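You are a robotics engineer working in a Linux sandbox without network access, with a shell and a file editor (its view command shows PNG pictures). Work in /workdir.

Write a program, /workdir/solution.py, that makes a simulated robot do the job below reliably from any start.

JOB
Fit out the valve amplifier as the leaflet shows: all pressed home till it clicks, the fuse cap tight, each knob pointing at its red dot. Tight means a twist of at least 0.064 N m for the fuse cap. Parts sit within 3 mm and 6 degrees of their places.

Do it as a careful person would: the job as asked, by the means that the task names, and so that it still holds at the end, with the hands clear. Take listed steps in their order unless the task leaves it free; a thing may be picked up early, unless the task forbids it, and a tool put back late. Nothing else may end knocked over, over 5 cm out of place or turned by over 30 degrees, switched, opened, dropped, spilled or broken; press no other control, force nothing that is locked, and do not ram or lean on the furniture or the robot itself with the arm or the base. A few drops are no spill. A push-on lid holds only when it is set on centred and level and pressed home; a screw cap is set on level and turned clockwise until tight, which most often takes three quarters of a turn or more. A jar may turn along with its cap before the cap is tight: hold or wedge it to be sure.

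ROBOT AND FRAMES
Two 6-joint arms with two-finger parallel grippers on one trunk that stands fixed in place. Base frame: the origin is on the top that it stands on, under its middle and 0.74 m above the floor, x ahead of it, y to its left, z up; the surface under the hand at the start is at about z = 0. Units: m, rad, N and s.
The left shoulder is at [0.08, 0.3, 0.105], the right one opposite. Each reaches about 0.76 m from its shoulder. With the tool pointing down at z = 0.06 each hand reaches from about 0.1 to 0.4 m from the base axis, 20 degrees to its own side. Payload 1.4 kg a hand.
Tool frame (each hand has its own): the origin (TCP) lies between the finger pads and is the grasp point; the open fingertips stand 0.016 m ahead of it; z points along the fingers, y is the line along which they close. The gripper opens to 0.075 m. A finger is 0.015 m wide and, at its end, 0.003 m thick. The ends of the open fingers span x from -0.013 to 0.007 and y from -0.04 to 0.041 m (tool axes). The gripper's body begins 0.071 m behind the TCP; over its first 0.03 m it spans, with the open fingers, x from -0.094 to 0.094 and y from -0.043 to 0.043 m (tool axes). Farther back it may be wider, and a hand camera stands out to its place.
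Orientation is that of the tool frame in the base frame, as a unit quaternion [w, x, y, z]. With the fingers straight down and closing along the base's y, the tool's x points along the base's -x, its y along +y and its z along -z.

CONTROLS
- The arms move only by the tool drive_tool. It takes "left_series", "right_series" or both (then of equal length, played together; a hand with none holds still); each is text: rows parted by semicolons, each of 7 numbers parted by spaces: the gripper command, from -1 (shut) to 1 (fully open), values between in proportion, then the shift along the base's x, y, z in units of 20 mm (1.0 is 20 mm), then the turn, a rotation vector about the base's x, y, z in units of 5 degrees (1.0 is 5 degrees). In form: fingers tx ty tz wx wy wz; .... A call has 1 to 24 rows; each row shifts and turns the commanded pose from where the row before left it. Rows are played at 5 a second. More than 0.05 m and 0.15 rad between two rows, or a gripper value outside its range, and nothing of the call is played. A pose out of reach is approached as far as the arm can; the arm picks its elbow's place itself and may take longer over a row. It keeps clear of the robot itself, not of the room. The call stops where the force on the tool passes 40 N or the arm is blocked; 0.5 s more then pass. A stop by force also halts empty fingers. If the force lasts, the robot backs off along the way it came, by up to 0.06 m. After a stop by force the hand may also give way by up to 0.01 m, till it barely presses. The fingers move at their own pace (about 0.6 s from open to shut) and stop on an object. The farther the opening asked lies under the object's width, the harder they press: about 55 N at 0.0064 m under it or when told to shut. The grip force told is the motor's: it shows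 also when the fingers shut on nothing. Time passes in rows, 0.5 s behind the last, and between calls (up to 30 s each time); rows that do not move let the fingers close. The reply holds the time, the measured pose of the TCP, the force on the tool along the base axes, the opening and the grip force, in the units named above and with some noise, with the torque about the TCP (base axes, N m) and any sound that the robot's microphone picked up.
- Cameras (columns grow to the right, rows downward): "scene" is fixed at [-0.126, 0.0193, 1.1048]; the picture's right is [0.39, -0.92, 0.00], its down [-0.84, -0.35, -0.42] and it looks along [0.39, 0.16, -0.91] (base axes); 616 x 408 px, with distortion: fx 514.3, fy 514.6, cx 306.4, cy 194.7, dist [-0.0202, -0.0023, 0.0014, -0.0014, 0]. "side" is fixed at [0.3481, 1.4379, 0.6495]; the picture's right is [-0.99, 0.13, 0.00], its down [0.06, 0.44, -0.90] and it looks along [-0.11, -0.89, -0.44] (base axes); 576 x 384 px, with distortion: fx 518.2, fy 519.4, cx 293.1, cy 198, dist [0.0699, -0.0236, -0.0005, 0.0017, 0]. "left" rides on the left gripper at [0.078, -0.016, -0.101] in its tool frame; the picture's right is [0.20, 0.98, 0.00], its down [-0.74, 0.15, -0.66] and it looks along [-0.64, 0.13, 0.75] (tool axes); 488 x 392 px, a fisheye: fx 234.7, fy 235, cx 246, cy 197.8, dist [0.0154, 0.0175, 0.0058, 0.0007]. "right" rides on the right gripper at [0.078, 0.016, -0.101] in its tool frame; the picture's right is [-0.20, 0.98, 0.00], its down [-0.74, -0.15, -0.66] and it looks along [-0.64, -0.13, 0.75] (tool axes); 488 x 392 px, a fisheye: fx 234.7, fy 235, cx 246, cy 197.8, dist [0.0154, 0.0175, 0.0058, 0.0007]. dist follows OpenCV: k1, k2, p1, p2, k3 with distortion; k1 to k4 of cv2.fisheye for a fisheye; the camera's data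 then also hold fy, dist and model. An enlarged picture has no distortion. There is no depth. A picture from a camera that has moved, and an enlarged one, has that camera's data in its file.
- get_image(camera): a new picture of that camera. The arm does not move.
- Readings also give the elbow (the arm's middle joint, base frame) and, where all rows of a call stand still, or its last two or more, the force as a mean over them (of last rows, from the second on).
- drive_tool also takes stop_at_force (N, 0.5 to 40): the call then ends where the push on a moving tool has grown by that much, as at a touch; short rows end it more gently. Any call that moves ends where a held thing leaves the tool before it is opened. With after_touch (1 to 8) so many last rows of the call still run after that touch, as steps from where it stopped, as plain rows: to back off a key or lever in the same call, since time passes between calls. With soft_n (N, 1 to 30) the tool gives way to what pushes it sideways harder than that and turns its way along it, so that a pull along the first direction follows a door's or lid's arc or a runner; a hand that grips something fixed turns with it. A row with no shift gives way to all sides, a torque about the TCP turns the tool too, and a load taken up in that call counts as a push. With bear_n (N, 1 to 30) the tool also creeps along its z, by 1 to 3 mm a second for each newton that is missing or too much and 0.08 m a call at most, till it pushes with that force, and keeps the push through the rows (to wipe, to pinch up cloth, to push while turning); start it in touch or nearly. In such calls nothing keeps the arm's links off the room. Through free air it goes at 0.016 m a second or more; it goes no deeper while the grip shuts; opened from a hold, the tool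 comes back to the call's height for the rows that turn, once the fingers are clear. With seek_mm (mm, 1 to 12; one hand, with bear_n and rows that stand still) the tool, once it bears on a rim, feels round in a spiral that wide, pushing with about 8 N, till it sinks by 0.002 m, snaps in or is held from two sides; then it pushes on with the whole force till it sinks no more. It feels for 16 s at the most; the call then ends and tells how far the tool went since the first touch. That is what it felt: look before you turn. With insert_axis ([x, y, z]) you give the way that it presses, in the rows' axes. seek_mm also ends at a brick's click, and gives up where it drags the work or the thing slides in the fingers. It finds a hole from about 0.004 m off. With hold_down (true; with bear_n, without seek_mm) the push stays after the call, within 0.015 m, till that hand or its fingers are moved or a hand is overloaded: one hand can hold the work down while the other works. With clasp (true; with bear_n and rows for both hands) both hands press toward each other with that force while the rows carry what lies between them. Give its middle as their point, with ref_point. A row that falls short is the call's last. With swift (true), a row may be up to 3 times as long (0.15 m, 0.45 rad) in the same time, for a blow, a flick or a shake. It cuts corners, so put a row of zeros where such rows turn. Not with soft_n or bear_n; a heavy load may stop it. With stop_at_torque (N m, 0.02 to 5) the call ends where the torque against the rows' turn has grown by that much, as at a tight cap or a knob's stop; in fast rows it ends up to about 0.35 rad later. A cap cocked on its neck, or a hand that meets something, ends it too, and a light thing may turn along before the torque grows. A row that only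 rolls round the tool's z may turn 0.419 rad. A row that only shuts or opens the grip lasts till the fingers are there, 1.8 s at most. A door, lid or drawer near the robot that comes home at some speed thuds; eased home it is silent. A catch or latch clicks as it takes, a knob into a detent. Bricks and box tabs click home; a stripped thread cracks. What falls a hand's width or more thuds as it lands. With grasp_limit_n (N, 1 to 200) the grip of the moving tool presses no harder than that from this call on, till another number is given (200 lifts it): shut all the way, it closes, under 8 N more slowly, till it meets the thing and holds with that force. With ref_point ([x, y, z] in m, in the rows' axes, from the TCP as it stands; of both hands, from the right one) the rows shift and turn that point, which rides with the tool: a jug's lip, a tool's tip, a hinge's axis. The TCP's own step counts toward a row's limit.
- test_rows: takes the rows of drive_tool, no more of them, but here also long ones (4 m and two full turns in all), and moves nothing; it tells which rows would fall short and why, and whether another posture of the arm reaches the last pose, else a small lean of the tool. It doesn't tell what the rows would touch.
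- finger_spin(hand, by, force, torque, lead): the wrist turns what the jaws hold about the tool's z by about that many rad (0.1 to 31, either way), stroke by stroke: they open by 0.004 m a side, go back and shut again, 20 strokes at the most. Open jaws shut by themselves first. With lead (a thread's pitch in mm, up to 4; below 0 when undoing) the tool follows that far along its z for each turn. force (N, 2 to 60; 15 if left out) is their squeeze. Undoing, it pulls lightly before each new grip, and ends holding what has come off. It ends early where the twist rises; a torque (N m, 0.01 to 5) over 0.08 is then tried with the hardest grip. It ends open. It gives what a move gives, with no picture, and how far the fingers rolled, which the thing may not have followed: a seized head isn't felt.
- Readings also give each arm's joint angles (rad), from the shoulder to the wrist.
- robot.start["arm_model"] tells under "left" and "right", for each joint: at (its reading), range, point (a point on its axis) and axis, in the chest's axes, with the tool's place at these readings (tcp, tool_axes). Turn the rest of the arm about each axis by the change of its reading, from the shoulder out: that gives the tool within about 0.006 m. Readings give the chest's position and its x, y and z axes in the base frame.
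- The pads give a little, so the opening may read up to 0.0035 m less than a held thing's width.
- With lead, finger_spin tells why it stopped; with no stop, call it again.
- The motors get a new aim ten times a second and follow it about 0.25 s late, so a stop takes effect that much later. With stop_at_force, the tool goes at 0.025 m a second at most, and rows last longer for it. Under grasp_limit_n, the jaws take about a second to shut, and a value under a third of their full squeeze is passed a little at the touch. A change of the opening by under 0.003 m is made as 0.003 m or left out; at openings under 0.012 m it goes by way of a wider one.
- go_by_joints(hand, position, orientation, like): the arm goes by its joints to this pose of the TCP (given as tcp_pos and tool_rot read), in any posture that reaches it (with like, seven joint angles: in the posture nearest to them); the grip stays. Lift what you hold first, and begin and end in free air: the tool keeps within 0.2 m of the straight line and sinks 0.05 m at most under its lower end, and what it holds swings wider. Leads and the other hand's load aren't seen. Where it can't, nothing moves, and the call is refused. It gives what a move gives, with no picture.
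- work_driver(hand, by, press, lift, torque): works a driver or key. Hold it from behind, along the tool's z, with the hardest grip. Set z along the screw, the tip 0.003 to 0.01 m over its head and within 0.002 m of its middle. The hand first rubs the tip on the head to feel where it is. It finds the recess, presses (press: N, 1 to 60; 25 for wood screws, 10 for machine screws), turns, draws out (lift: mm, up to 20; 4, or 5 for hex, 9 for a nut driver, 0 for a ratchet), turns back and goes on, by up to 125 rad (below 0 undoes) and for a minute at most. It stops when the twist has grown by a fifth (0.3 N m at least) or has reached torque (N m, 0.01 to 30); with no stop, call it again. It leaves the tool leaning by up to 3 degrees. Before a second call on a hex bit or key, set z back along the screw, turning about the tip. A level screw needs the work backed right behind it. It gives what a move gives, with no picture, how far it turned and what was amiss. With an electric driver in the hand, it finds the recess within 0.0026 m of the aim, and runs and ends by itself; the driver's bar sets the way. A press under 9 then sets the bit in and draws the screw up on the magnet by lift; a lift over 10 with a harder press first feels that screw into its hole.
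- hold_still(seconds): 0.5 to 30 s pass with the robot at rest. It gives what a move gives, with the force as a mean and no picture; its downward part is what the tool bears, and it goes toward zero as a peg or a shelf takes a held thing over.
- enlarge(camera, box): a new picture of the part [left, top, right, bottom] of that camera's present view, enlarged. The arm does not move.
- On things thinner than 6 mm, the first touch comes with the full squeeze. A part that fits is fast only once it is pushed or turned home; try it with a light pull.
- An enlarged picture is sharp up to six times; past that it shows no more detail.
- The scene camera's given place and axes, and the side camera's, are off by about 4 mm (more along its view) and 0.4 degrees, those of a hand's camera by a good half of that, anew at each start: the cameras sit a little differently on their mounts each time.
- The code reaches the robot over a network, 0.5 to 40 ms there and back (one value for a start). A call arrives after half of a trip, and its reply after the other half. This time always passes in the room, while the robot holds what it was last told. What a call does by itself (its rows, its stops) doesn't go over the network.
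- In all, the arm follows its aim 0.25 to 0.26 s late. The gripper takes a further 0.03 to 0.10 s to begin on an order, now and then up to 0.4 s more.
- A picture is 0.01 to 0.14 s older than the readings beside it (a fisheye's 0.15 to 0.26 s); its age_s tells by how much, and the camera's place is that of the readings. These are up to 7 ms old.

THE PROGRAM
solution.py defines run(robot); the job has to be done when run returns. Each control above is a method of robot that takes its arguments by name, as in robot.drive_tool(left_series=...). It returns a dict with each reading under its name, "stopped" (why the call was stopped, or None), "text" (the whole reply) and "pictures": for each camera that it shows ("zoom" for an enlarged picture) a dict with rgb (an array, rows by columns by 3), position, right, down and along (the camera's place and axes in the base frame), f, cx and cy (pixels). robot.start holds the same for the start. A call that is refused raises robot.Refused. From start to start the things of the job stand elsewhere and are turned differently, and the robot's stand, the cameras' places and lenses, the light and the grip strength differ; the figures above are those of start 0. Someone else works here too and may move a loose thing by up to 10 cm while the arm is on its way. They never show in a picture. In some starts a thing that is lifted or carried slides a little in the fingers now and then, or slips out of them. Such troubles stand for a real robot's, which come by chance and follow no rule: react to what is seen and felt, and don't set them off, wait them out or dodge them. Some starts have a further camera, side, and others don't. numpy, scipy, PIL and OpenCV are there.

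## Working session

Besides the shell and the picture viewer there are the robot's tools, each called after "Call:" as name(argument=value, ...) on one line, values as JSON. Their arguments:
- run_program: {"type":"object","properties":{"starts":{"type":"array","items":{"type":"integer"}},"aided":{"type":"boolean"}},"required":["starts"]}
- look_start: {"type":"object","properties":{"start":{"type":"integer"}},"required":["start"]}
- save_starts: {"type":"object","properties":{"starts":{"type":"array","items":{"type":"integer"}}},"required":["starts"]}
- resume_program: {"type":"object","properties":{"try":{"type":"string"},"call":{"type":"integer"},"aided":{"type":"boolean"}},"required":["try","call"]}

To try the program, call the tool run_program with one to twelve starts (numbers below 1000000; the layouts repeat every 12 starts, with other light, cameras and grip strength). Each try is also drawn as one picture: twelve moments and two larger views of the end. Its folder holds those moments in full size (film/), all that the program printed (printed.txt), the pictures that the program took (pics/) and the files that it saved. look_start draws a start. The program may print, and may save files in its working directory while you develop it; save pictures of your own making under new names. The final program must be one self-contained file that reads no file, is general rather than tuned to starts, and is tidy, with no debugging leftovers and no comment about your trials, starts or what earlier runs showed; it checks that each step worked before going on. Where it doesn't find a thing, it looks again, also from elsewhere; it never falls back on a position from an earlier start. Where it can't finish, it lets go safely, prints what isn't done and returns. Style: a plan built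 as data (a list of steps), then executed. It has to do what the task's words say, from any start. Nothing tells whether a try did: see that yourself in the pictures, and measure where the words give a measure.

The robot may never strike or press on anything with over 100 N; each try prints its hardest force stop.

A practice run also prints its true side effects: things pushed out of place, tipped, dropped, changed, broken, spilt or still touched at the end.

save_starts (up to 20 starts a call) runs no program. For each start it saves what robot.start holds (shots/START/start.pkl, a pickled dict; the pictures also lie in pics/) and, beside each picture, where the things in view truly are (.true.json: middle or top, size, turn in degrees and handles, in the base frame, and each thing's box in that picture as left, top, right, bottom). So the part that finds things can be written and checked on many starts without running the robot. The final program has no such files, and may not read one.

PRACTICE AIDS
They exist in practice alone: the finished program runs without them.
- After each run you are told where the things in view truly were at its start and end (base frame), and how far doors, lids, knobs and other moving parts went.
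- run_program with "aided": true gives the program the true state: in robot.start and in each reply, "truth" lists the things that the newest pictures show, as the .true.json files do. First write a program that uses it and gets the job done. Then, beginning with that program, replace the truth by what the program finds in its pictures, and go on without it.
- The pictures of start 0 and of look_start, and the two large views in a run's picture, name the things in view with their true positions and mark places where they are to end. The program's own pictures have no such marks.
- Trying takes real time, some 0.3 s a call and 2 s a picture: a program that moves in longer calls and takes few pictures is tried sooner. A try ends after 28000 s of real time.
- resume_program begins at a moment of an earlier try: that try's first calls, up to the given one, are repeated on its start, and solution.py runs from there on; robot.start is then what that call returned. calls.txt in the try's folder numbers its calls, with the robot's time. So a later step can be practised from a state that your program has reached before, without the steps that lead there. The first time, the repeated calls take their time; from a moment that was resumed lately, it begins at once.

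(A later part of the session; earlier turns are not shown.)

```bash
cd /workdir && ls && ls src dev runs && cat mk.sh && wc -l src/* && cat src/a_geometry.py src/b_shape.py src/c_vision.py
```

```text
__pycache__
dev
mk.sh
pics
runs
shots
solution.py
src
start0
dev:
an1.py
an2.py
ba.py
base0.py
cal_c.py
cal_f.py
cal_models.py
cal_p2.py
cal_parts.py
e1.py
e2.py
e3.py
fing0.py
hooks.py
kin0.py
lib.py
mont.py
ortho.py
sideview.py
truth.py
x1.py
x2.py
x3.py

runs:
002_start0
003_start0
004_start2
004_start7
005_start2
007_start2
007_start5
007_start7
008_start18
008_start4
008_start8
008_start9
009_start0
010_start2
011_start2
012_start2
013_start2
013_start31
013_start9

src:
a_geometry.py
b_shape.py
c_vision.py
d_models.py
e_kinematics.py
f_arm.py
g_bench.py
h_job.py
#!/bin/sh
cd /workdir; cat src/[a-y]*.py dev/hooks.py "$@" > solution.py; python -m py_compile solution.py
   99 src/a_geometry.py
  142 src/b_shape.py
  170 src/c_vision.py
  147 src/d_models.py
  107 src/e_kinematics.py
  135 src/f_arm.py
  131 src/g_bench.py
  145 src/h_job.py
 1076 total
import itertools
from collections import namedtuple

import cv2
import numpy as np
from scipy.optimize import least_squares
from scipy.spatial import ConvexHull
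from scipy.spatial.transform import Rotation

MM = 0.001
DEG = np.pi / 180
UP = np.array([0.0, 0.0, 1.0])


# ---------------------------------------------------------------- geometry

def turn(axis, angle):
    """Rotation matrix (or a stack of them) about a coordinate axis."""
    c, s = np.cos(angle), np.sin(angle)
    i, j = (axis + 1) % 3, (axis + 2) % 3
    R = np.zeros(np.shape(angle) + (3, 3))
    R[..., axis, axis] = 1
    R[..., i, i], R[..., j, j], R[..., j, i], R[..., i, j] = c, c, s, -s
    return R


def frame(R=np.eye(3), p=(0, 0, 0)):
    T = np.zeros(np.broadcast_shapes(np.shape(R)[:-2], np.shape(p)[:-1]) + (4, 4))
    T[..., :3, :3], T[..., :3, 3], T[..., 3, 3] = R, p, 1
    return T


def shift(x, y, z):
    return frame(p=(x, y, z))


def flat(x, y, yaw, z=0.0):
    return frame(turn(2, yaw), (x, y, z))


def inv(T):
    return frame(T[:3, :3].T, -T[:3, :3].T @ T[:3, 3])


def apply(T, points):
    return np.asarray(points) @ T[:3, :3].T + T[:3, 3]


def rotvec(R):
    return Rotation.from_matrix(R).as_rotvec()


def rotmat(v):
    return Rotation.from_rotvec(v).as_matrix()


def nudge(d):
    """The small motion (shift, rotation vector) as a frame."""
    return frame(rotmat(d[3:6]), d[:3])


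def twist(T):
    return np.r_[T[:3, 3], rotvec(T[:3, :3])]


def yaw_of(T):
    return np.arctan2(T[1, 0], T[0, 0])


def tilt_of(T):
    return np.arccos(np.clip(T[2, 2], -1, 1))


def wrap(angle):
    return (angle + np.pi) % (2 * np.pi) - np.pi


def norm(v):
    return np.linalg.norm(v, axis=-1)


def unit(v):
    return v / (norm(v)[..., None] + 1e-12)


def swing(a, b):
    """The least rotation that takes direction a to direction b."""
    axis = np.cross(a, b)
    return rotmat(unit(axis) * np.arctan2(norm(axis), a @ b))


def carry_spread(T):
    """Maps a small motion given in frame T to the same motion in T's parent."""
    R, A = T[:3, :3], np.zeros((6, 6))
    A[:3, :3] = A[3:, 3:] = R
    A[:3, 3:] = np.cross(T[:3, 3], R.T).T
    return A


# ---------------------------------------------------------------- shapes

class Shape:
    """A rigid thing: the edges that it shows and the solids that hide others. Built in mm."""

    def __init__(self):
        self.creases = np.zeros((0, 4, 3))
        self.convex = np.zeros(0, bool)
        self.walls = np.zeros((0, 6))
        self.tubes = np.zeros((0, 6))
        self.hulls = []

    def crease(self, points, tangents, face_a, face_b, convex=True):
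        new = np.stack(np.broadcast_arrays(points * MM, tangents, face_a, face_b), 1)
        self.creases = np.concatenate([self.creases, new])
        self.convex = np.r_[self.convex, np.full(len(new), convex)]
        return self

    def ring(self, x, y, r, z, face_a=(0, 1), face_b=(0, 1), convex=True):
        """A level circle between two faces, whose normals are given as (outward, upward)."""
        count = 24 if r < 6.1 else 48
        a = (np.arange(count) + 0.5) * 2 * np.pi / count
        out = np.c_[np.cos(a), np.sin(a), 0 * a]
        return self.crease(out * r + (x, y, z), np.cross(UP, out), out * face_a[0] + UP * face_a[1],
                           out * face_b[0] + UP * face_b[1], convex)

    def line(self, a, b, face_a=UP, face_b=UP, convex=True, step=4.0):
        a, b = np.array(a, float), np.array(b, float)
        count = max(2, round(norm(b - a) / step))
        along = (np.arange(count)[:, None] + 0.5) / count
        return self.crease(a + (b - a) * along, unit(b - a), np.array(face_a), np.array(face_b), convex)

    def lathe(self, x, y, profile, smooth=(), solid=True):
        """A turned body. The profile (r, z) runs up the outside, over the top and down any bore."""
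        profile = np.array(profile, float)
        steps = unit(np.diff(profile, axis=0))
        faces = np.c_[steps[:, 1], -steps[:, 0]]
        for k, (r, z) in enumerate(profile):
            if r > 0 and k not in smooth:
                a, b = faces[max(k - 1, 0)], faces[min(k, len(faces) - 1)]
                self.ring(x, y, r, z, a, b, a[0] * b[1] - a[1] * b[0] >= 0)
        bores = [(min(p[1], q[1]), p[0]) for p, q in zip(profile, profile[1:]) if q[1] < p[1]]
        bore = max([r for _, r in bores], default=-1)
        for p, q, face in zip(profile, profile[1:], faces):
            if q[1] > p[1]:
                count = max(1, round(norm(q - p) / 1.7))
                at = p + (q - p) * (np.arange(count)[:, None] + 0.5) / count
                new = np.c_[np.tile((x, y), (count, 1)) * MM, at * MM, np.tile(face, (count, 1))]
                self.walls = np.r_[self.walls, new]
                if solid:
                    self.tubes = np.r_[self.tubes, np.array([[x, y, p[1], q[1], bore, min(p[0], q[0])]]) * MM]
        return self

    def hull(self, corners):
        self.hulls.append(np.unique(ConvexHull(np.array(corners) * MM).equations.round(9), axis=0))
        return self

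    def box(self, x0, x1, y0, y1, z0, z1):
        return self.hull(list(itertools.product((x0, x1), (y0, y1), (z0, z1))))

    def post(self, x, y, r, z0, z1):
        self.tubes = np.r_[self.tubes, np.array([[x, y, z0, z1, -1, r]]) * MM]
        return self

    def prism(self, outline, z0, z1, step=4.0, foot=True, solid=True):
        """An upright body over a convex outline that runs anticlockwise."""
        outline = np.array(outline, float)
        sides = np.cross(unit(np.c_[np.roll(outline, -1, 0) - outline, np.zeros(len(outline))]), UP)
        for k, (a, b) in enumerate(zip(outline, np.roll(outline, -1, 0))):
            self.line((*a, z1), (*b, z1), UP, sides[k], step=step)
            if foot:
                self.line((*a, z0), (*b, z0), sides[k], sides[k], step=step)
                self.line((*a, z0), (*a, z1), sides[k - 1], sides[k], step=step)
        return self.hull([(*p, z) for p in outline for z in (z0, z1)]) if solid else self

    def add(self, other, pose):
        """Takes in another shape that stands upright at pose."""
        creases = other.creases @ pose[:3, :3].T
        creases[:, 0] += pose[:3, 3]
        walls, tubes = other.walls.copy(), other.tubes.copy()
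        for rows, levels in ((walls, slice(3, 4)), (tubes, slice(2, 4))):
            rows[:, :2] = rows[:, :2] @ pose[:2, :2].T + pose[:2, 3]
            rows[:, levels] += pose[2, 3]
        self.creases, self.convex = np.concatenate([self.creases, creases]), np.r_[self.convex, other.convex]
        self.walls, self.tubes = np.r_[self.walls, walls], np.r_[self.tubes, tubes]
        self.hulls += [planes @ inv(pose) for planes in other.hulls]
        return self

    def gaps(self, points):
        """About how far each point lies outside each of the solids."""
        x, y, z0, z1, _, r = self.tubes.T[:, :, None]
        beside = np.hypot(points[:, 0] - x, points[:, 1] - y) - r
        beyond = np.maximum(z0 - points[:, 2], points[:, 2] - z1)
        gaps = [(planes[:, :3] @ points.T + planes[:, 3:]).max(0) for planes in self.hulls]
        return np.array([*gaps, *np.maximum(beside, beyond)])

    def edges(self, eye):
        """Edge points and tangents as seen from eye, and which of them face it."""
        points, tangents, face_a, face_b = self.creases.transpose(1, 0, 2)
        ray = unit(eye - points)
        a, b = (ray * face_a).sum(1) > 0.03, (ray * face_b).sum(1) > 0.03
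        found = [(points, tangents, np.where(self.convex, a | b, a & b))]
        x, y, r, z, out, up = self.walls.T
        cosine = (r - up * (eye[2] - z) / out) / np.hypot(eye[0] - x, eye[1] - y)
        for side in (-1, 1):
            angle = np.arctan2(eye[1] - y, eye[0] - x) + side * np.arccos(np.clip(cosine, -1, 1))
            c, s = np.cos(angle), np.sin(angle)
            points = np.c_[x + r * c, y + r * s, z]
            found.append((points, unit(np.cross(np.c_[out * c, out * s, up], points - eye)), abs(cosine) < 0.97))
        return [np.concatenate(column) for column in zip(*found)]

    def hides(self, points, eye, margin=-0.15 * MM):
        """Which points this shape, grown by margin, hides from eye."""
        ray = eye - points
        hidden = np.zeros(len(points), bool)
        if len(self.tubes):
            x, y, z0, z1, inner, outer = self.tubes.T[:, :, None]
            rise = np.where(abs(ray[:, 2]) < 1e-9, 1e-9, ray[:, 2])
            ta, tb = (z0 - margin - points[:, 2]) / rise, (z1 + margin - points[:, 2]) / rise
            first, last = np.maximum(np.minimum(ta, tb), 0), np.minimum(np.maximum(ta, tb), 1)
            dx, dy = points[:, 0] - x, points[:, 1] - y
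            nearest = -(dx * ray[:, 0] + dy * ray[:, 1]) / (ray[:, 0] ** 2 + ray[:, 1] ** 2 + 1e-12)
            near, start, end = (np.hypot(dx + t * ray[:, 0], dy + t * ray[:, 1])
                                for t in (np.clip(nearest, first, last), first, last))
            hidden |= ((last > first) & (near < outer + margin) & (np.maximum(start, end) > inner - margin)).any(0)
        for planes in self.hulls:
            gap = points @ planes[:, :3].T + planes[:, 3] - margin
            rate = ray @ planes[:, :3].T
            t = -gap / np.where(abs(rate) < 1e-12, 1e-12, rate)
            enter = np.where(rate <= -1e-12, t, 0).max(1).clip(0)
            hidden |= np.where(rate > -1e-12, t, 1).min(1).clip(None, 1) > enter
        return hidden


def rectangle(x0, x1, y0, y1):
    return [(x0, y0), (x1, y0), (x1, y1), (x0, y1)]


def polygon(x, y, r, corners, start):
    return [(x + r * np.cos(a), y + r * np.sin(a)) for a in start + np.arange(corners) * 2 * np.pi / corners]


# ---------------------------------------------------------------- pictures and edge fitting

class Picture:
    """A picture with its lens. Points are given in the camera's own frame."""

    def __init__(self, data):
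        self.data, self.rgb = data, data["rgb"]
        self.height, self.width = self.rgb.shape[:2]
        self.fisheye = data.get("model") == "fisheye"
        axes = Rotation.from_matrix(np.c_[data["right"], data["down"], data["along"]]).as_matrix()
        self.pose = frame(axes, data["position"])
        red, green, blue = cv2.split(np.log(cv2.GaussianBlur(self.rgb.astype(np.float32), (0, 0), 0.6) + 25))
        chroma = [cv2.GaussianBlur(c, (0, 0), 0.7) for c in (2.0 * (red - green), 1.2 * (green - blue))]
        self.tones = cv2.merge([0.3 * red + 0.5 * green + 0.2 * blue] + chroma)

    def project(self, points):
        x, y, z = np.moveaxis(np.asarray(points), -1, 0)
        lens = self.data
        if self.fisheye:
            r = np.hypot(x, y) + 1e-12
            angle = np.arctan2(r, z)
            scale = angle * np.polyval([*lens["dist"][::-1], 1], angle ** 2) / r
            x, y = x * scale, y * scale
        else:
            x, y = x / np.maximum(z, 1e-4), y / np.maximum(z, 1e-4)
            if "dist" in lens:
                k1, k2, p1, p2, k3 = lens["dist"]
                r = np.minimum(x * x + y * y, 1.5)
                gain = np.polyval([k3, k2, k1, 1], r)
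                x, y = (x * gain + 2 * p1 * x * y + p2 * (r + 2 * x * x),
                        y * gain + 2 * p2 * x * y + p1 * (r + 2 * y * y))
        return np.stack([lens["cx"] + lens["f"] * x, lens["cy"] + lens.get("fy", lens["f"]) * y], -1) + PIXEL_ORIGIN

    def inside(self, pixels, border=3):
        u, v = np.moveaxis(pixels, -1, 0)
        good = (u > border) & (u < self.width - 1 - border) & (v > border) & (v < self.height - 1 - border)
        if self.fisheye:
            good &= np.hypot(u - self.data["cx"], v - self.data["cy"]) < 0.515 * self.width - border
        return good

    def sample(self, pixels, image=None):
        pixels = pixels.astype(np.float32)
        return cv2.remap(self.tones if image is None else image, pixels[..., 0], pixels[..., 1],
                         cv2.INTER_LINEAR, borderMode=cv2.BORDER_REPLICATE)

    def contrast(self, pixels, normals, offsets):
        """How much the picture changes across each edge, at each offset along its normal."""
        tangents = normals[:, ::-1] * (1, -1)
        at = pixels[:, None] + normals[:, None] * offsets[:, None]
        across = sum(self.sample(at + (0.75 * normals + k * tangents)[:, None])
                     - self.sample(at + (k * tangents - 0.75 * normals)[:, None]) for k in (-1.3, 0, 1.3))
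        return norm(across) / 3 * self.inside(at)


PIXEL_ORIGIN = -0.5
Edges = namedtuple("Edges", "picture index points pixels normals slope")
Fit = namedtuple("Fit", "pose spread share count")


def visible_edges(picture, shape, pose, covers=()):
    """The shape's edges in a picture, with how far each moves (px) as the shape moves in its own frame."""
    eye = inv(pose)[:3, 3]
    points, tangents, facing = shape.edges(eye)
    placed = apply(pose, points)
    index = np.flatnonzero(facing & picture.inside(picture.project(placed)) & (placed[:, 2] > 0.01))
    index = index[~shape.hides(points[index], eye)]
    for cover, cover_pose, margin in covers:
        back = inv(cover_pose)
        index = index[~cover.hides(apply(back, placed[index]), back[:3, 3], margin)]
    points, placed = points[index], placed[index]
    pixels = picture.project(placed)
    moves = np.stack([picture.project(placed + 1e-5 * axis) - pixels for axis in pose[:3, :3].T], 1) / 1e-5
    normals = unit(np.einsum("nk,nkj->nj", tangents[index], moves))[:, ::-1] * (1, -1)
    slope = np.einsum("nkj,nj->nk", moves, normals)
    return Edges(picture, index, points, pixels, normals, np.c_[slope, np.cross(points, slope)])


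def edge_peaks(edges, reach, keep=4):
    """The strongest few changes along each edge's normal: their offsets and their clearness (0 to 1)."""
    offsets = np.arange(-reach - 1, reach + 1.01, 0.5)
    g = edges.picture.contrast(edges.pixels, edges.normals, offsets)
    left, mid, right = g[:, :-2], g[:, 1:-1], g[:, 2:]
    strength = np.where((mid > left) & (mid >= right) & (left > 0) & (right > 0), mid, 0)
    where = offsets[1:-1] + 0.25 * (right - left) / np.maximum(2 * mid - left - right, 1e-9)
    best = np.argsort(-strength, 1)[:, :keep]
    strength = np.take_along_axis(strength, best, 1)
    return np.take_along_axis(where, best, 1), strength ** 2 / (strength ** 2 + 0.07 ** 2)


def settle(pictures, shape, pose, prior, spread, covers, widths):
    """Pulls a pose onto the nearest edges, narrowing the search through the widths (px of a plain picture)."""
    trust = np.linalg.inv(spread)
    share, count, known = 0.0, 0, trust
    for width in widths:
        parts = []
        for picture in pictures:
            edges = visible_edges(picture, shape, pose, covers)
            if len(edges.index):
                zoom = 1.0 if "dist" in picture.data else np.sqrt(max(picture.data["f"] / 235, 1))
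                where, clear = edge_peaks(edges, np.ceil(2.5 * width * zoom + 1))
                parts.append((edges.slope / zoom, where / zoom, clear))
        if not parts:
            break
        slope, where, clear = (np.concatenate(column) for column in zip(*parts))
        off, step = twist(inv(prior) @ pose), np.zeros(6)
        for _ in range(4):
            miss = where - (slope @ step)[:, None]
            likely = clear * np.exp(-0.5 * (miss / width) ** 2)
            weight = likely / (likely.sum(1, keepdims=True) + 0.25) / (2.0 * width) ** 2
            known = trust + slope.T @ (slope * weight.sum(1)[:, None])
            step = np.linalg.solve(known, slope.T @ (weight * where).sum(1) - trust @ off)
        pose = pose @ nudge(step)
        share, count = likely.max(1).mean(), len(slope)
    return Fit(pose, np.linalg.inv(known), share, count)


def rough_poses(picture, shape, prior, spread, covers, keep):
    """Searches the poses that the spread allows and gives the few whose edges match best."""
    edges = visible_edges(picture, shape, prior, covers)
    if len(edges.index) < 12:
        return [prior]
    pick = np.linspace(0, len(edges.index) - 1, min(len(edges.index), 350)).astype(int)
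    root = np.linalg.cholesky(spread)
    _, size, ways = np.linalg.svd(edges.slope[pick] @ root / np.sqrt(len(pick)), full_matrices=False)
    grain = 1.3
    while np.prod(2 * np.floor(2.6 * size / grain) + 1) > 24000:
        grain *= 1.1
    if size[0] < 0.8:
        return [prior]
    grid = np.array(list(itertools.product(*[np.arange(-n, n + 1) * grain / max(s, 1e-9)
                                             for s, n in zip(size, np.floor(2.6 * size / grain))])))
    grid = grid[norm(grid) < 3.2]
    steps = grid @ ways @ root.T
    points, pixels, normals = edges.points[pick], edges.pixels[pick], edges.normals[pick]
    moves = np.stack([picture.project(apply(prior @ nudge(1e-4 * d), points)) - pixels for d in np.eye(6)]) / 1e-4
    way = np.round(np.arctan2(normals[:, 1], normals[:, 0]) / np.pi * 8).astype(int) % 8
    maps = np.pad(direction_maps(picture, grain), ((0, 0), (1, 1), (1, 1)))
    u = (pixels[:, 0] + 1.5 + steps @ moves[..., 0]).astype(int).clip(0, picture.width + 1)
    v = (pixels[:, 1] + 1.5 + steps @ moves[..., 1]).astype(int).clip(0, picture.height + 1)
    score = maps[way, v, u].mean(1) * (1 - 0.015 * (grid ** 2).sum(1))
    found = []
    for _ in range(keep):
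        best = np.argmax(score)
        found.append(prior @ nudge(steps[best]))
        score[norm((grid - grid[best]) * size) < 2.2 * grain] = -1
    return found


def direction_maps(picture, grain):
    """For eight directions, where the picture has an edge across that direction and not along it."""
    gx, gy = (cv2.Sobel(picture.tones, cv2.CV_32F, i, 1 - i, scale=0.19) for i in (1, 0))
    xx, xy, yy = (gx * gx).sum(2), (gx * gy).sum(2), (gy * gy).sum(2)
    valid = picture.inside(np.dstack(np.meshgrid(np.arange(picture.width), np.arange(picture.height))))
    maps = []
    for a in np.arange(8) * np.pi / 8:
        aligned = ((xx - yy) * np.cos(2 * a) + 2 * xy * np.sin(2 * a)) / (xx + yy + 0.07 ** 2)
        m = (valid * np.maximum(aligned, 0) ** 2).astype(np.float32)
        maps.append(cv2.GaussianBlur(m, (0, 0), 0.6 * grain) - 0.7 * cv2.GaussianBlur(m, (0, 0), 3 * grain + 2))
    return np.array(maps)


def fit_shape(pictures, shape, prior, spread, covers=(), keep=4):
    """The pose of a shape in the camera's frame. The spread is the prior's, in the shape's own frame."""
    starts = rough_poses(pictures[0], shape, prior, spread, covers, keep)
    tries = [settle(pictures[:1], shape, start, prior, spread, covers, (2.5, 1.6, 1.0, 0.8)) for start in starts]
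    most = max(t.count for t in tries) + 1
    best = max(tries, key=lambda t: t.share * np.sqrt(t.count / most))
    return settle(pictures, shape, best.pose, prior, spread, covers, (1.0, 0.7, 0.5, 0.5))
```

```bash
cd /workdir && cat src/d_models.py src/e_kinematics.py
```

```text
# ---------------------------------------------------------------- the kit and the hand, in mm

DECK = 56.9
TRAY = 20.0
OCTAL_SOCKETS = [(-56, 48), (0, 48), (56, 48)]
NOVAL_SOCKETS = [(-132, -35), (-82, -14)]
SHAFTS = [(-40, -52), (15, -52), (70, -52)]
FUSE_HOLDER = (100, -12)
LAMP = (135, -52)


def chassis_shape():
    s = Shape().prism(rectangle(-169.9, 169.9, -89.8, 89.8), -DECK, -2.4, step=6, foot=False)
    for x, y in OCTAL_SOCKETS:
        s.lathe(x, y, [(15.44, 0), (15.44, 11.05), (10.7, 11.05), (10.7, 0), (0, 0)], smooth=(3,))
    for x, y in NOVAL_SOCKETS:
        s.lathe(x, y, [(16.03, 0), (16.03, 1.7), (11.28, 1.7), (11.28, 11.34), (6.96, 11.34), (6.96, 2.4), (0, 2.4)],
                smooth=(0,))
    for x, y in SHAFTS:
        s.prism(polygon(x, y, 7.14, 6, np.pi / 6), 0, 2.64, step=2.4, foot=False)
        s.lathe(x, y, [(2.8, 2.64), (2.8, 13.7), (0, 13.7)]).ring(x, y + 19.5, 3.02, 0)
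    s.lathe(*FUSE_HOLDER, [(10.42, 0), (10.42, 2.67), (6.14, 2.67), (6.14, 20.4), (3.57, 20.4), (3.57, 5)], smooth=(5,))
    s.prism(polygon(*LAMP, 10.15, 6, np.pi / 6), 0, 2.65, step=2.5, foot=False)
    s.lathe(*LAMP, [(4.7, 2.65), (4.7, 11), (0, 11)])
    for x, y in itertools.product((-160, 160), (5, -80)):
        s.ring(x, y, 2.57, 0.65)
    for x in (-128, 128):
        s.prism(rectangle(x - 34.9, x + 34.9, 35.3, 68.6), 0, 57).box(x - 28, x + 28, 22, 84, 0, 53)
    return s


def tray_shape(half_width, holes):
    s = Shape().prism(rectangle(-half_width, half_width, -90, 90), -TRAY, 0, step=3)
    for x, y, r in holes:
        s.ring(x, y, r, 0)
    return s


def valve_shape(base, glass, plate, mica, levels, getter):
    low, high = levels
    s = Shape().lathe(0, 0, base).lathe(0, 0, glass, smooth=range(9), solid=False)
    s.lathe(0, 0, [(plate, low), (plate, high - 0.3)], smooth=(1,)).ring(0, 0, mica, low)
    return s.lathe(0, 0, [(mica, high - 0.3), (mica, high), (0, high)], smooth=(0,)).lathe(0, 0, getter)


def knob_shape():
    s = Shape().lathe(0, 0, [(13.54, 0), (13.54, 3.2), (11.3, 3.2), (11.1, 15.8), (9.86, 17.7), (0, 17.7)], smooth=(3,))
    return s.prism(rectangle(-1.12, 1.12, 0, 11.45), 4, 17.85, step=0.8, foot=False, solid=False)


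def fuse_shape():
    s = Shape().lathe(0, 0, [(3.14, 0), (3.14, 6), (2.96, 6)])
    return s.lathe(0, 0, [(2.96, 6), (2.96, 26)], smooth=(0, 1)).lathe(0, 0, [(3.14, 26), (3.14, 32), (0, 32)])


Kind = namedtuple("Kind", "name shape radius low high hold width entry")
Kind.__doc__ = """A kind of part, upright about its foot (m): its bulk, the TCP's height on it and its width
there, and how far above its seat it first meets what takes it."""


def kind(name, shape, *sizes):
    return Kind(name, shape, *(np.array(sizes) * MM))


OUTPUT = kind("output valve", valve_shape(
    [(15.7, 0), (15.7, 17.9), (0, 17.9)], [(14.94, 17.9), (14.94, 64.3), (10.7, 72.7), (0, 75.5)],
    7.28, 9.78, (26.85, 56.7), [(13.38, 63.05), (11, 72.15), (0, 72.15)]), 15.7, -10, 75.5, 42, 30, 10)
RECTIFIER = kind("rectifier valve", valve_shape(
    [(15.8, 0), (15.8, 17.8), (0, 17.8)], [(14.64, 17.8), (18.65, 47.7), (13.2, 61.2), (13.2, 71.8), (9.3, 79.5), (0, 82)],
    7.3, 9.79, (26.96, 56.6), [(11.63, 71.16), (8.5, 78.05), (0, 78.05)]), 18.7, -10, 82, 48, 37, 10)
PREAMP = kind("preamp valve", valve_shape(
    [(10.1, 0), (10.1, 2.65), (0, 2.65)], [(10.34, 2), (10.34, 39.5), (6, 45.5), (1.3, 50.3)],
    5.05, 6.76, (10.97, 31.3), [(9.3, 38.07), (5.37, 44), (0, 44)]), 10.4, -7, 50.3, 27, 20.7, 7)
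SHIELD = kind("valve shield", Shape().lathe(0, 0, [(13.77, 0), (13.77, 62), (12.53, 64.2), (5.76, 64.2)], smooth=(1,)),
              13.8, 0, 64.2, 32, 27.5, 60)
FUSE = kind("fuse", fuse_shape(), 3.2, 0, 32, 36, 6.3, 20)
CAP = kind("fuse cap", Shape().lathe(0, 0, [(10.1, 0), (10.1, 22.85), (8.82, 25.08), (0, 25.08)], smooth=(1,)),
           10.2, 0, 25.1, 22, 20, 20)
LENS = kind("pilot lens", Shape().lathe(0, 0, [(8.68, 0), (8.68, 10.2), (6.45, 15.5), (0, 17)], smooth=(1, 2)),
            8.7, 0, 17, 18.5, 17.4, 8.4)
KNOB = kind("knob", knob_shape(), 13.6, 0, 17.9, 21.5, 22.4, 11)

Body = namedtuple("Body", "name shape rest")
CHASSIS = Body("chassis", chassis_shape(), shift(0, 0, DECK * MM))
BLOCK = Body("valve block", tray_shape(65, [(-35, -60, 11.14), (-35, 60, 11.14), (35, 0, 11.14)]), shift(0, 0, TRAY * MM))
BOARD = Body("parts board", tray_shape(85, [(0, 0, 4.25)]), shift(0, 0, TRAY * MM))
STOCK = ([(OUTPUT, BLOCK, -35, y, 0) for y in (-60, 60)] + [(RECTIFIER, BLOCK, 35, 0, 0)]
         + [(PREAMP, BLOCK, 35, y, 0) for y in (-65, 65)] + [(SHIELD, BOARD, x, 62, 0) for x in (-58, 58)]
         + [(FUSE, BOARD, 0, 0, -12), (CAP, BOARD, 58, 0, 0), (LENS, BOARD, -58, 0, 0)]
         + [(KNOB, BOARD, x, -62, 0) for x in (-58, 0, 58)])

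LEAFLET = Shape().hull([(x, y, z) for x in (-212, 212) for y, z in ((-100, 0), (-100, 12), (100, 0), (45, 268), (100, 268))])
FINGER = np.array([(16, -6, 5, 3.0), (12, -7.7, 5.8, 3.6), (-15.7, -29, 5.9, 8.4), (-33, -43, 7, 17),
                   (-50, -92, 8, 24), (-70, -92, 8, 24)])


def bulk(part_kind):
    return Shape().post(0, 0, part_kind.radius / MM, part_kind.low / MM, part_kind.high / MM)


def hand_shape(width):
    """The fingers' outline as the hand's camera sees it, and their solids."""
    s = Shape().box(-94, 8, -43, 43, -101, -62)
    for side in (-1, 1):
        def at(x, thick, z):
            return x, side * (width / MM / 2 + thick), z
        front, inner = (1, 0, 0), (0, -side, 0)
        s.line(at(-7.73, 0, 12), at(-39.51, 0, -30), inner, inner, step=2)
        s.line(at(-6, 0, 13.67), at(0, 0, 14.69), inner, inner, step=0.6)
        s.line(at(5.76, 3.77, 10), at(5.86, 8.4, -15.74), front, front, step=1)
        s.line(at(4.55, 0.4, 16.62), at(4.55, 2.4, 16.62), front, front, step=0.25)
    return s


def hand_solid(width):
    s = Shape().box(-94, 8, -43, 43, -101, -62)
    for side, pair in itertools.product((-1, 1), zip(FINGER, FINGER[1:])):
        s.hull([(x, side * (width / MM / 2 + t), z) for z, back, front, thick in pair
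                for x in (back, front) for t in (0, thick)])
    return s


def hand_balls(width):
    """Balls (x, y, z, r; m) that line the hand."""
    balls = [(x, y, z, 6) for x in np.linspace(-88, 2, 7) for y in np.linspace(-37, 37, 6) for z in (-68, -95)]
    balls += [(85, y, -110, 19) for y in (-17, 17)] + [(35, 0, -115, 14), (-44, 0, -125, 32), (-44, 0, -170, 36)]
    for z in (16, 11, 5, -2, -9, -16, -24, -33, -42, -50, -60):
        back, front, thick = (np.interp(-z, -FINGER[:, 0], FINGER[:, k]) for k in (1, 2, 3))
        balls += [(x, side * (width / MM / 2 + t), z, 0) for side in (-1, 1) for t in (0, thick)
                  for x in np.linspace(back, front, 3 + int((front - back) / 14))]
    return np.array(balls) * MM


def part_balls(part_kind, grasp):
    """Balls (x, y, z, r; m) in the tool's frame that fill a held part."""
    r = part_kind.radius
    levels = np.linspace(part_kind.low, part_kind.high, 7)
    points = [(r * np.cos(a), r * np.sin(a), z) for a in np.arange(8) * np.pi / 4 for z in levels]
    return np.c_[apply(grasp, points), np.full(len(points), MM)]


def camera_mount(side):
    k = 1 if side == "left" else -1
    axes = np.c_[(0.2031 * k, 0.9792, 0), (-0.7381, 0.153 * k, -0.657), (-0.6433, 0.1335 * k, 0.7539)]
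    return frame(Rotation.from_matrix(axes).as_matrix(), (0.078, -0.0165 * k, -0.1007))


# ---------------------------------------------------------------- the arm's geometry and its reading errors

LINKS = [((0, 0, 0), 2), ((0.02, 0, 0), 1), ((0, 0, 0.264), 1), ((-0.06, 0, 0.245), 1), ((0, 0, 0.074), 0), ((0, 0, 0), 2)]
TCP = np.array([0.044, 0, 0.1664])
LOWEST = np.array([-2.58, -1.536, 0.3, -1.536, -1.536, -2.059])
HIGHEST = np.array([2.58, 2.059, 3.054, 1.536, 1.536, 2.059])


def chain(base, q):
    """The frames of the six joints and of the tool, for one posture or a stack of them."""
    frames = [frame(p=base)]
    for k, (step, axis) in enumerate(LINKS):
        frames.append(frames[-1] @ frame(turn(axis, q[..., k]), step))
    return frames[1:] + [frames[-1] @ frame(p=TCP)]


def solve(base, T):
    """The joint angles for a tool pose or a stack of them; not a number where it is out of reach."""
    R = T[..., :3, :3]
    x, y, z = np.moveaxis(T[..., :3, 3] - R @ TCP - base, -1, 0)
    pan = np.arctan2(y, x)
    L = turn(2, -pan) @ R
    pitch = np.arctan2(L[..., 0, 2], L[..., 2, 2]) % (2 * np.pi)
    r, z = np.hypot(x, y) - 0.02 - 0.074 * np.sin(pitch), z - 0.074 * np.cos(pitch)
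    upper, fore = 0.264, np.hypot(0.06, 0.245)
    cosine = (r * r + z * z - upper ** 2 - fore ** 2) / (2 * upper * fore)
    bend = np.arccos(np.where(abs(cosine) <= 1, cosine, np.nan))
    shoulder = np.arctan2(r, z) - np.arctan2(fore * np.sin(bend), upper + fore * np.cos(bend))
    elbow = bend + np.arctan2(0.06, 0.245)
    return np.stack([pan, shoulder, elbow, pitch - shoulder - elbow, -np.arcsin(L[..., 1, 2].clip(-1, 1)),
                     np.arctan2(L[..., 1, 0], L[..., 1, 1])], -1)


def slack(q):
    """How far (rad) a posture is from the nearest joint limit."""
    return np.nan_to_num(np.minimum(q - LOWEST, HIGHEST - q).min(-1), nan=-1.0)


def pointing(yaw, lean):
    """The tool's axes with the fingers down and the camera looking along yaw, the fingers leaning that way."""
    return turn(2, yaw) @ turn(1, np.pi - lean)


def sag(q, flex):
    """How far each joint gives under the arm's weight, which acts about at the hand."""
    frames = chain((0, 0, 0), q)
    hand = frames[-1][..., :3, :] @ (-0.03, 0, -0.1, 1)
    return -flex * np.stack([np.cross(F[..., :3, axis], hand - F[..., :3, 3])[..., 2]
                             for F, (_, axis) in zip(frames, LINKS)], -1)


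def true_tool(base, q, error):
    """The tool's true pose. The error holds the joints' offsets and flex, the stand's shift and a local rest."""
    offsets, flex, stand, rest = error.reshape(4, 6)
    return frame(p=base) @ nudge(stand) @ chain((0, 0, 0), q + offsets + sag(q, flex))[-1] @ nudge(rest)


def read_posture(base, T, error):
    """The joint readings at which the tool truly has the pose T."""
    offsets, flex, stand, rest = error.reshape(4, 6)
    q = solve((0, 0, 0), inv(frame(p=base) @ nudge(stand)) @ T @ inv(nudge(rest))) - offsets
    return q - sag(q - sag(q, flex), flex)


class Belief:
    """A Kalman filter over named groups of numbers: each arm's errors and each thing's place."""

    def __init__(self):
        self.mean, self.spread, self.index = np.zeros(0), np.zeros((0, 0)), {}

    def __getitem__(self, name):
        return self.mean[self.index[name]]

    def set(self, name, mean, sizes):
        if name not in self.index:
            self.index[name] = len(self.mean) + np.arange(len(mean))
            self.mean, self.spread = np.pad(self.mean, (0, len(mean))), np.pad(self.spread, (0, len(mean)))
        self.fade(self.index[name], 0.0, sizes)
        self.mean[self.index[name]] = mean

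    def fade(self, index, keep, sizes):
        self.mean[index] *= keep
        self.spread[index] *= keep
        self.spread[:, index] *= keep
        self.loosen(index, np.sqrt(1 - keep ** 2) * np.asarray(sizes))

    def loosen(self, index, sizes):
        self.spread[index, index] += np.square(sizes)

    def expect(self, model, names):
        """The pose that a model of these groups predicts, its slope by all numbers, and its spread."""
        values = [self[name] for name in names]
        pose, slope = model(*values), np.zeros((6, len(self.mean)))
        for k, name in enumerate(names):
            for step, column in zip(1e-6 * np.eye(len(values[k])), self.index[name]):
                slope[:, column] = twist(inv(pose) @ model(*values[:k], values[k] + step, *values[k + 1:])) / 1e-6
        return pose, slope, slope @ self.spread @ slope.T + 1e-10 * np.eye(6)

    def correct(self, model, names, pose, spread):
        """Takes in a pose and its spread, both found with the expected ones as their prior."""
        _, slope, before = self.expect(model, names)
        gain = self.spread @ slope.T @ np.linalg.inv(before)
        for _ in range(3):
            self.mean += gain @ twist(inv(model(*[self[name] for name in names])) @ pose)
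        self.spread -= gain @ (before - spread) @ gain.T
```

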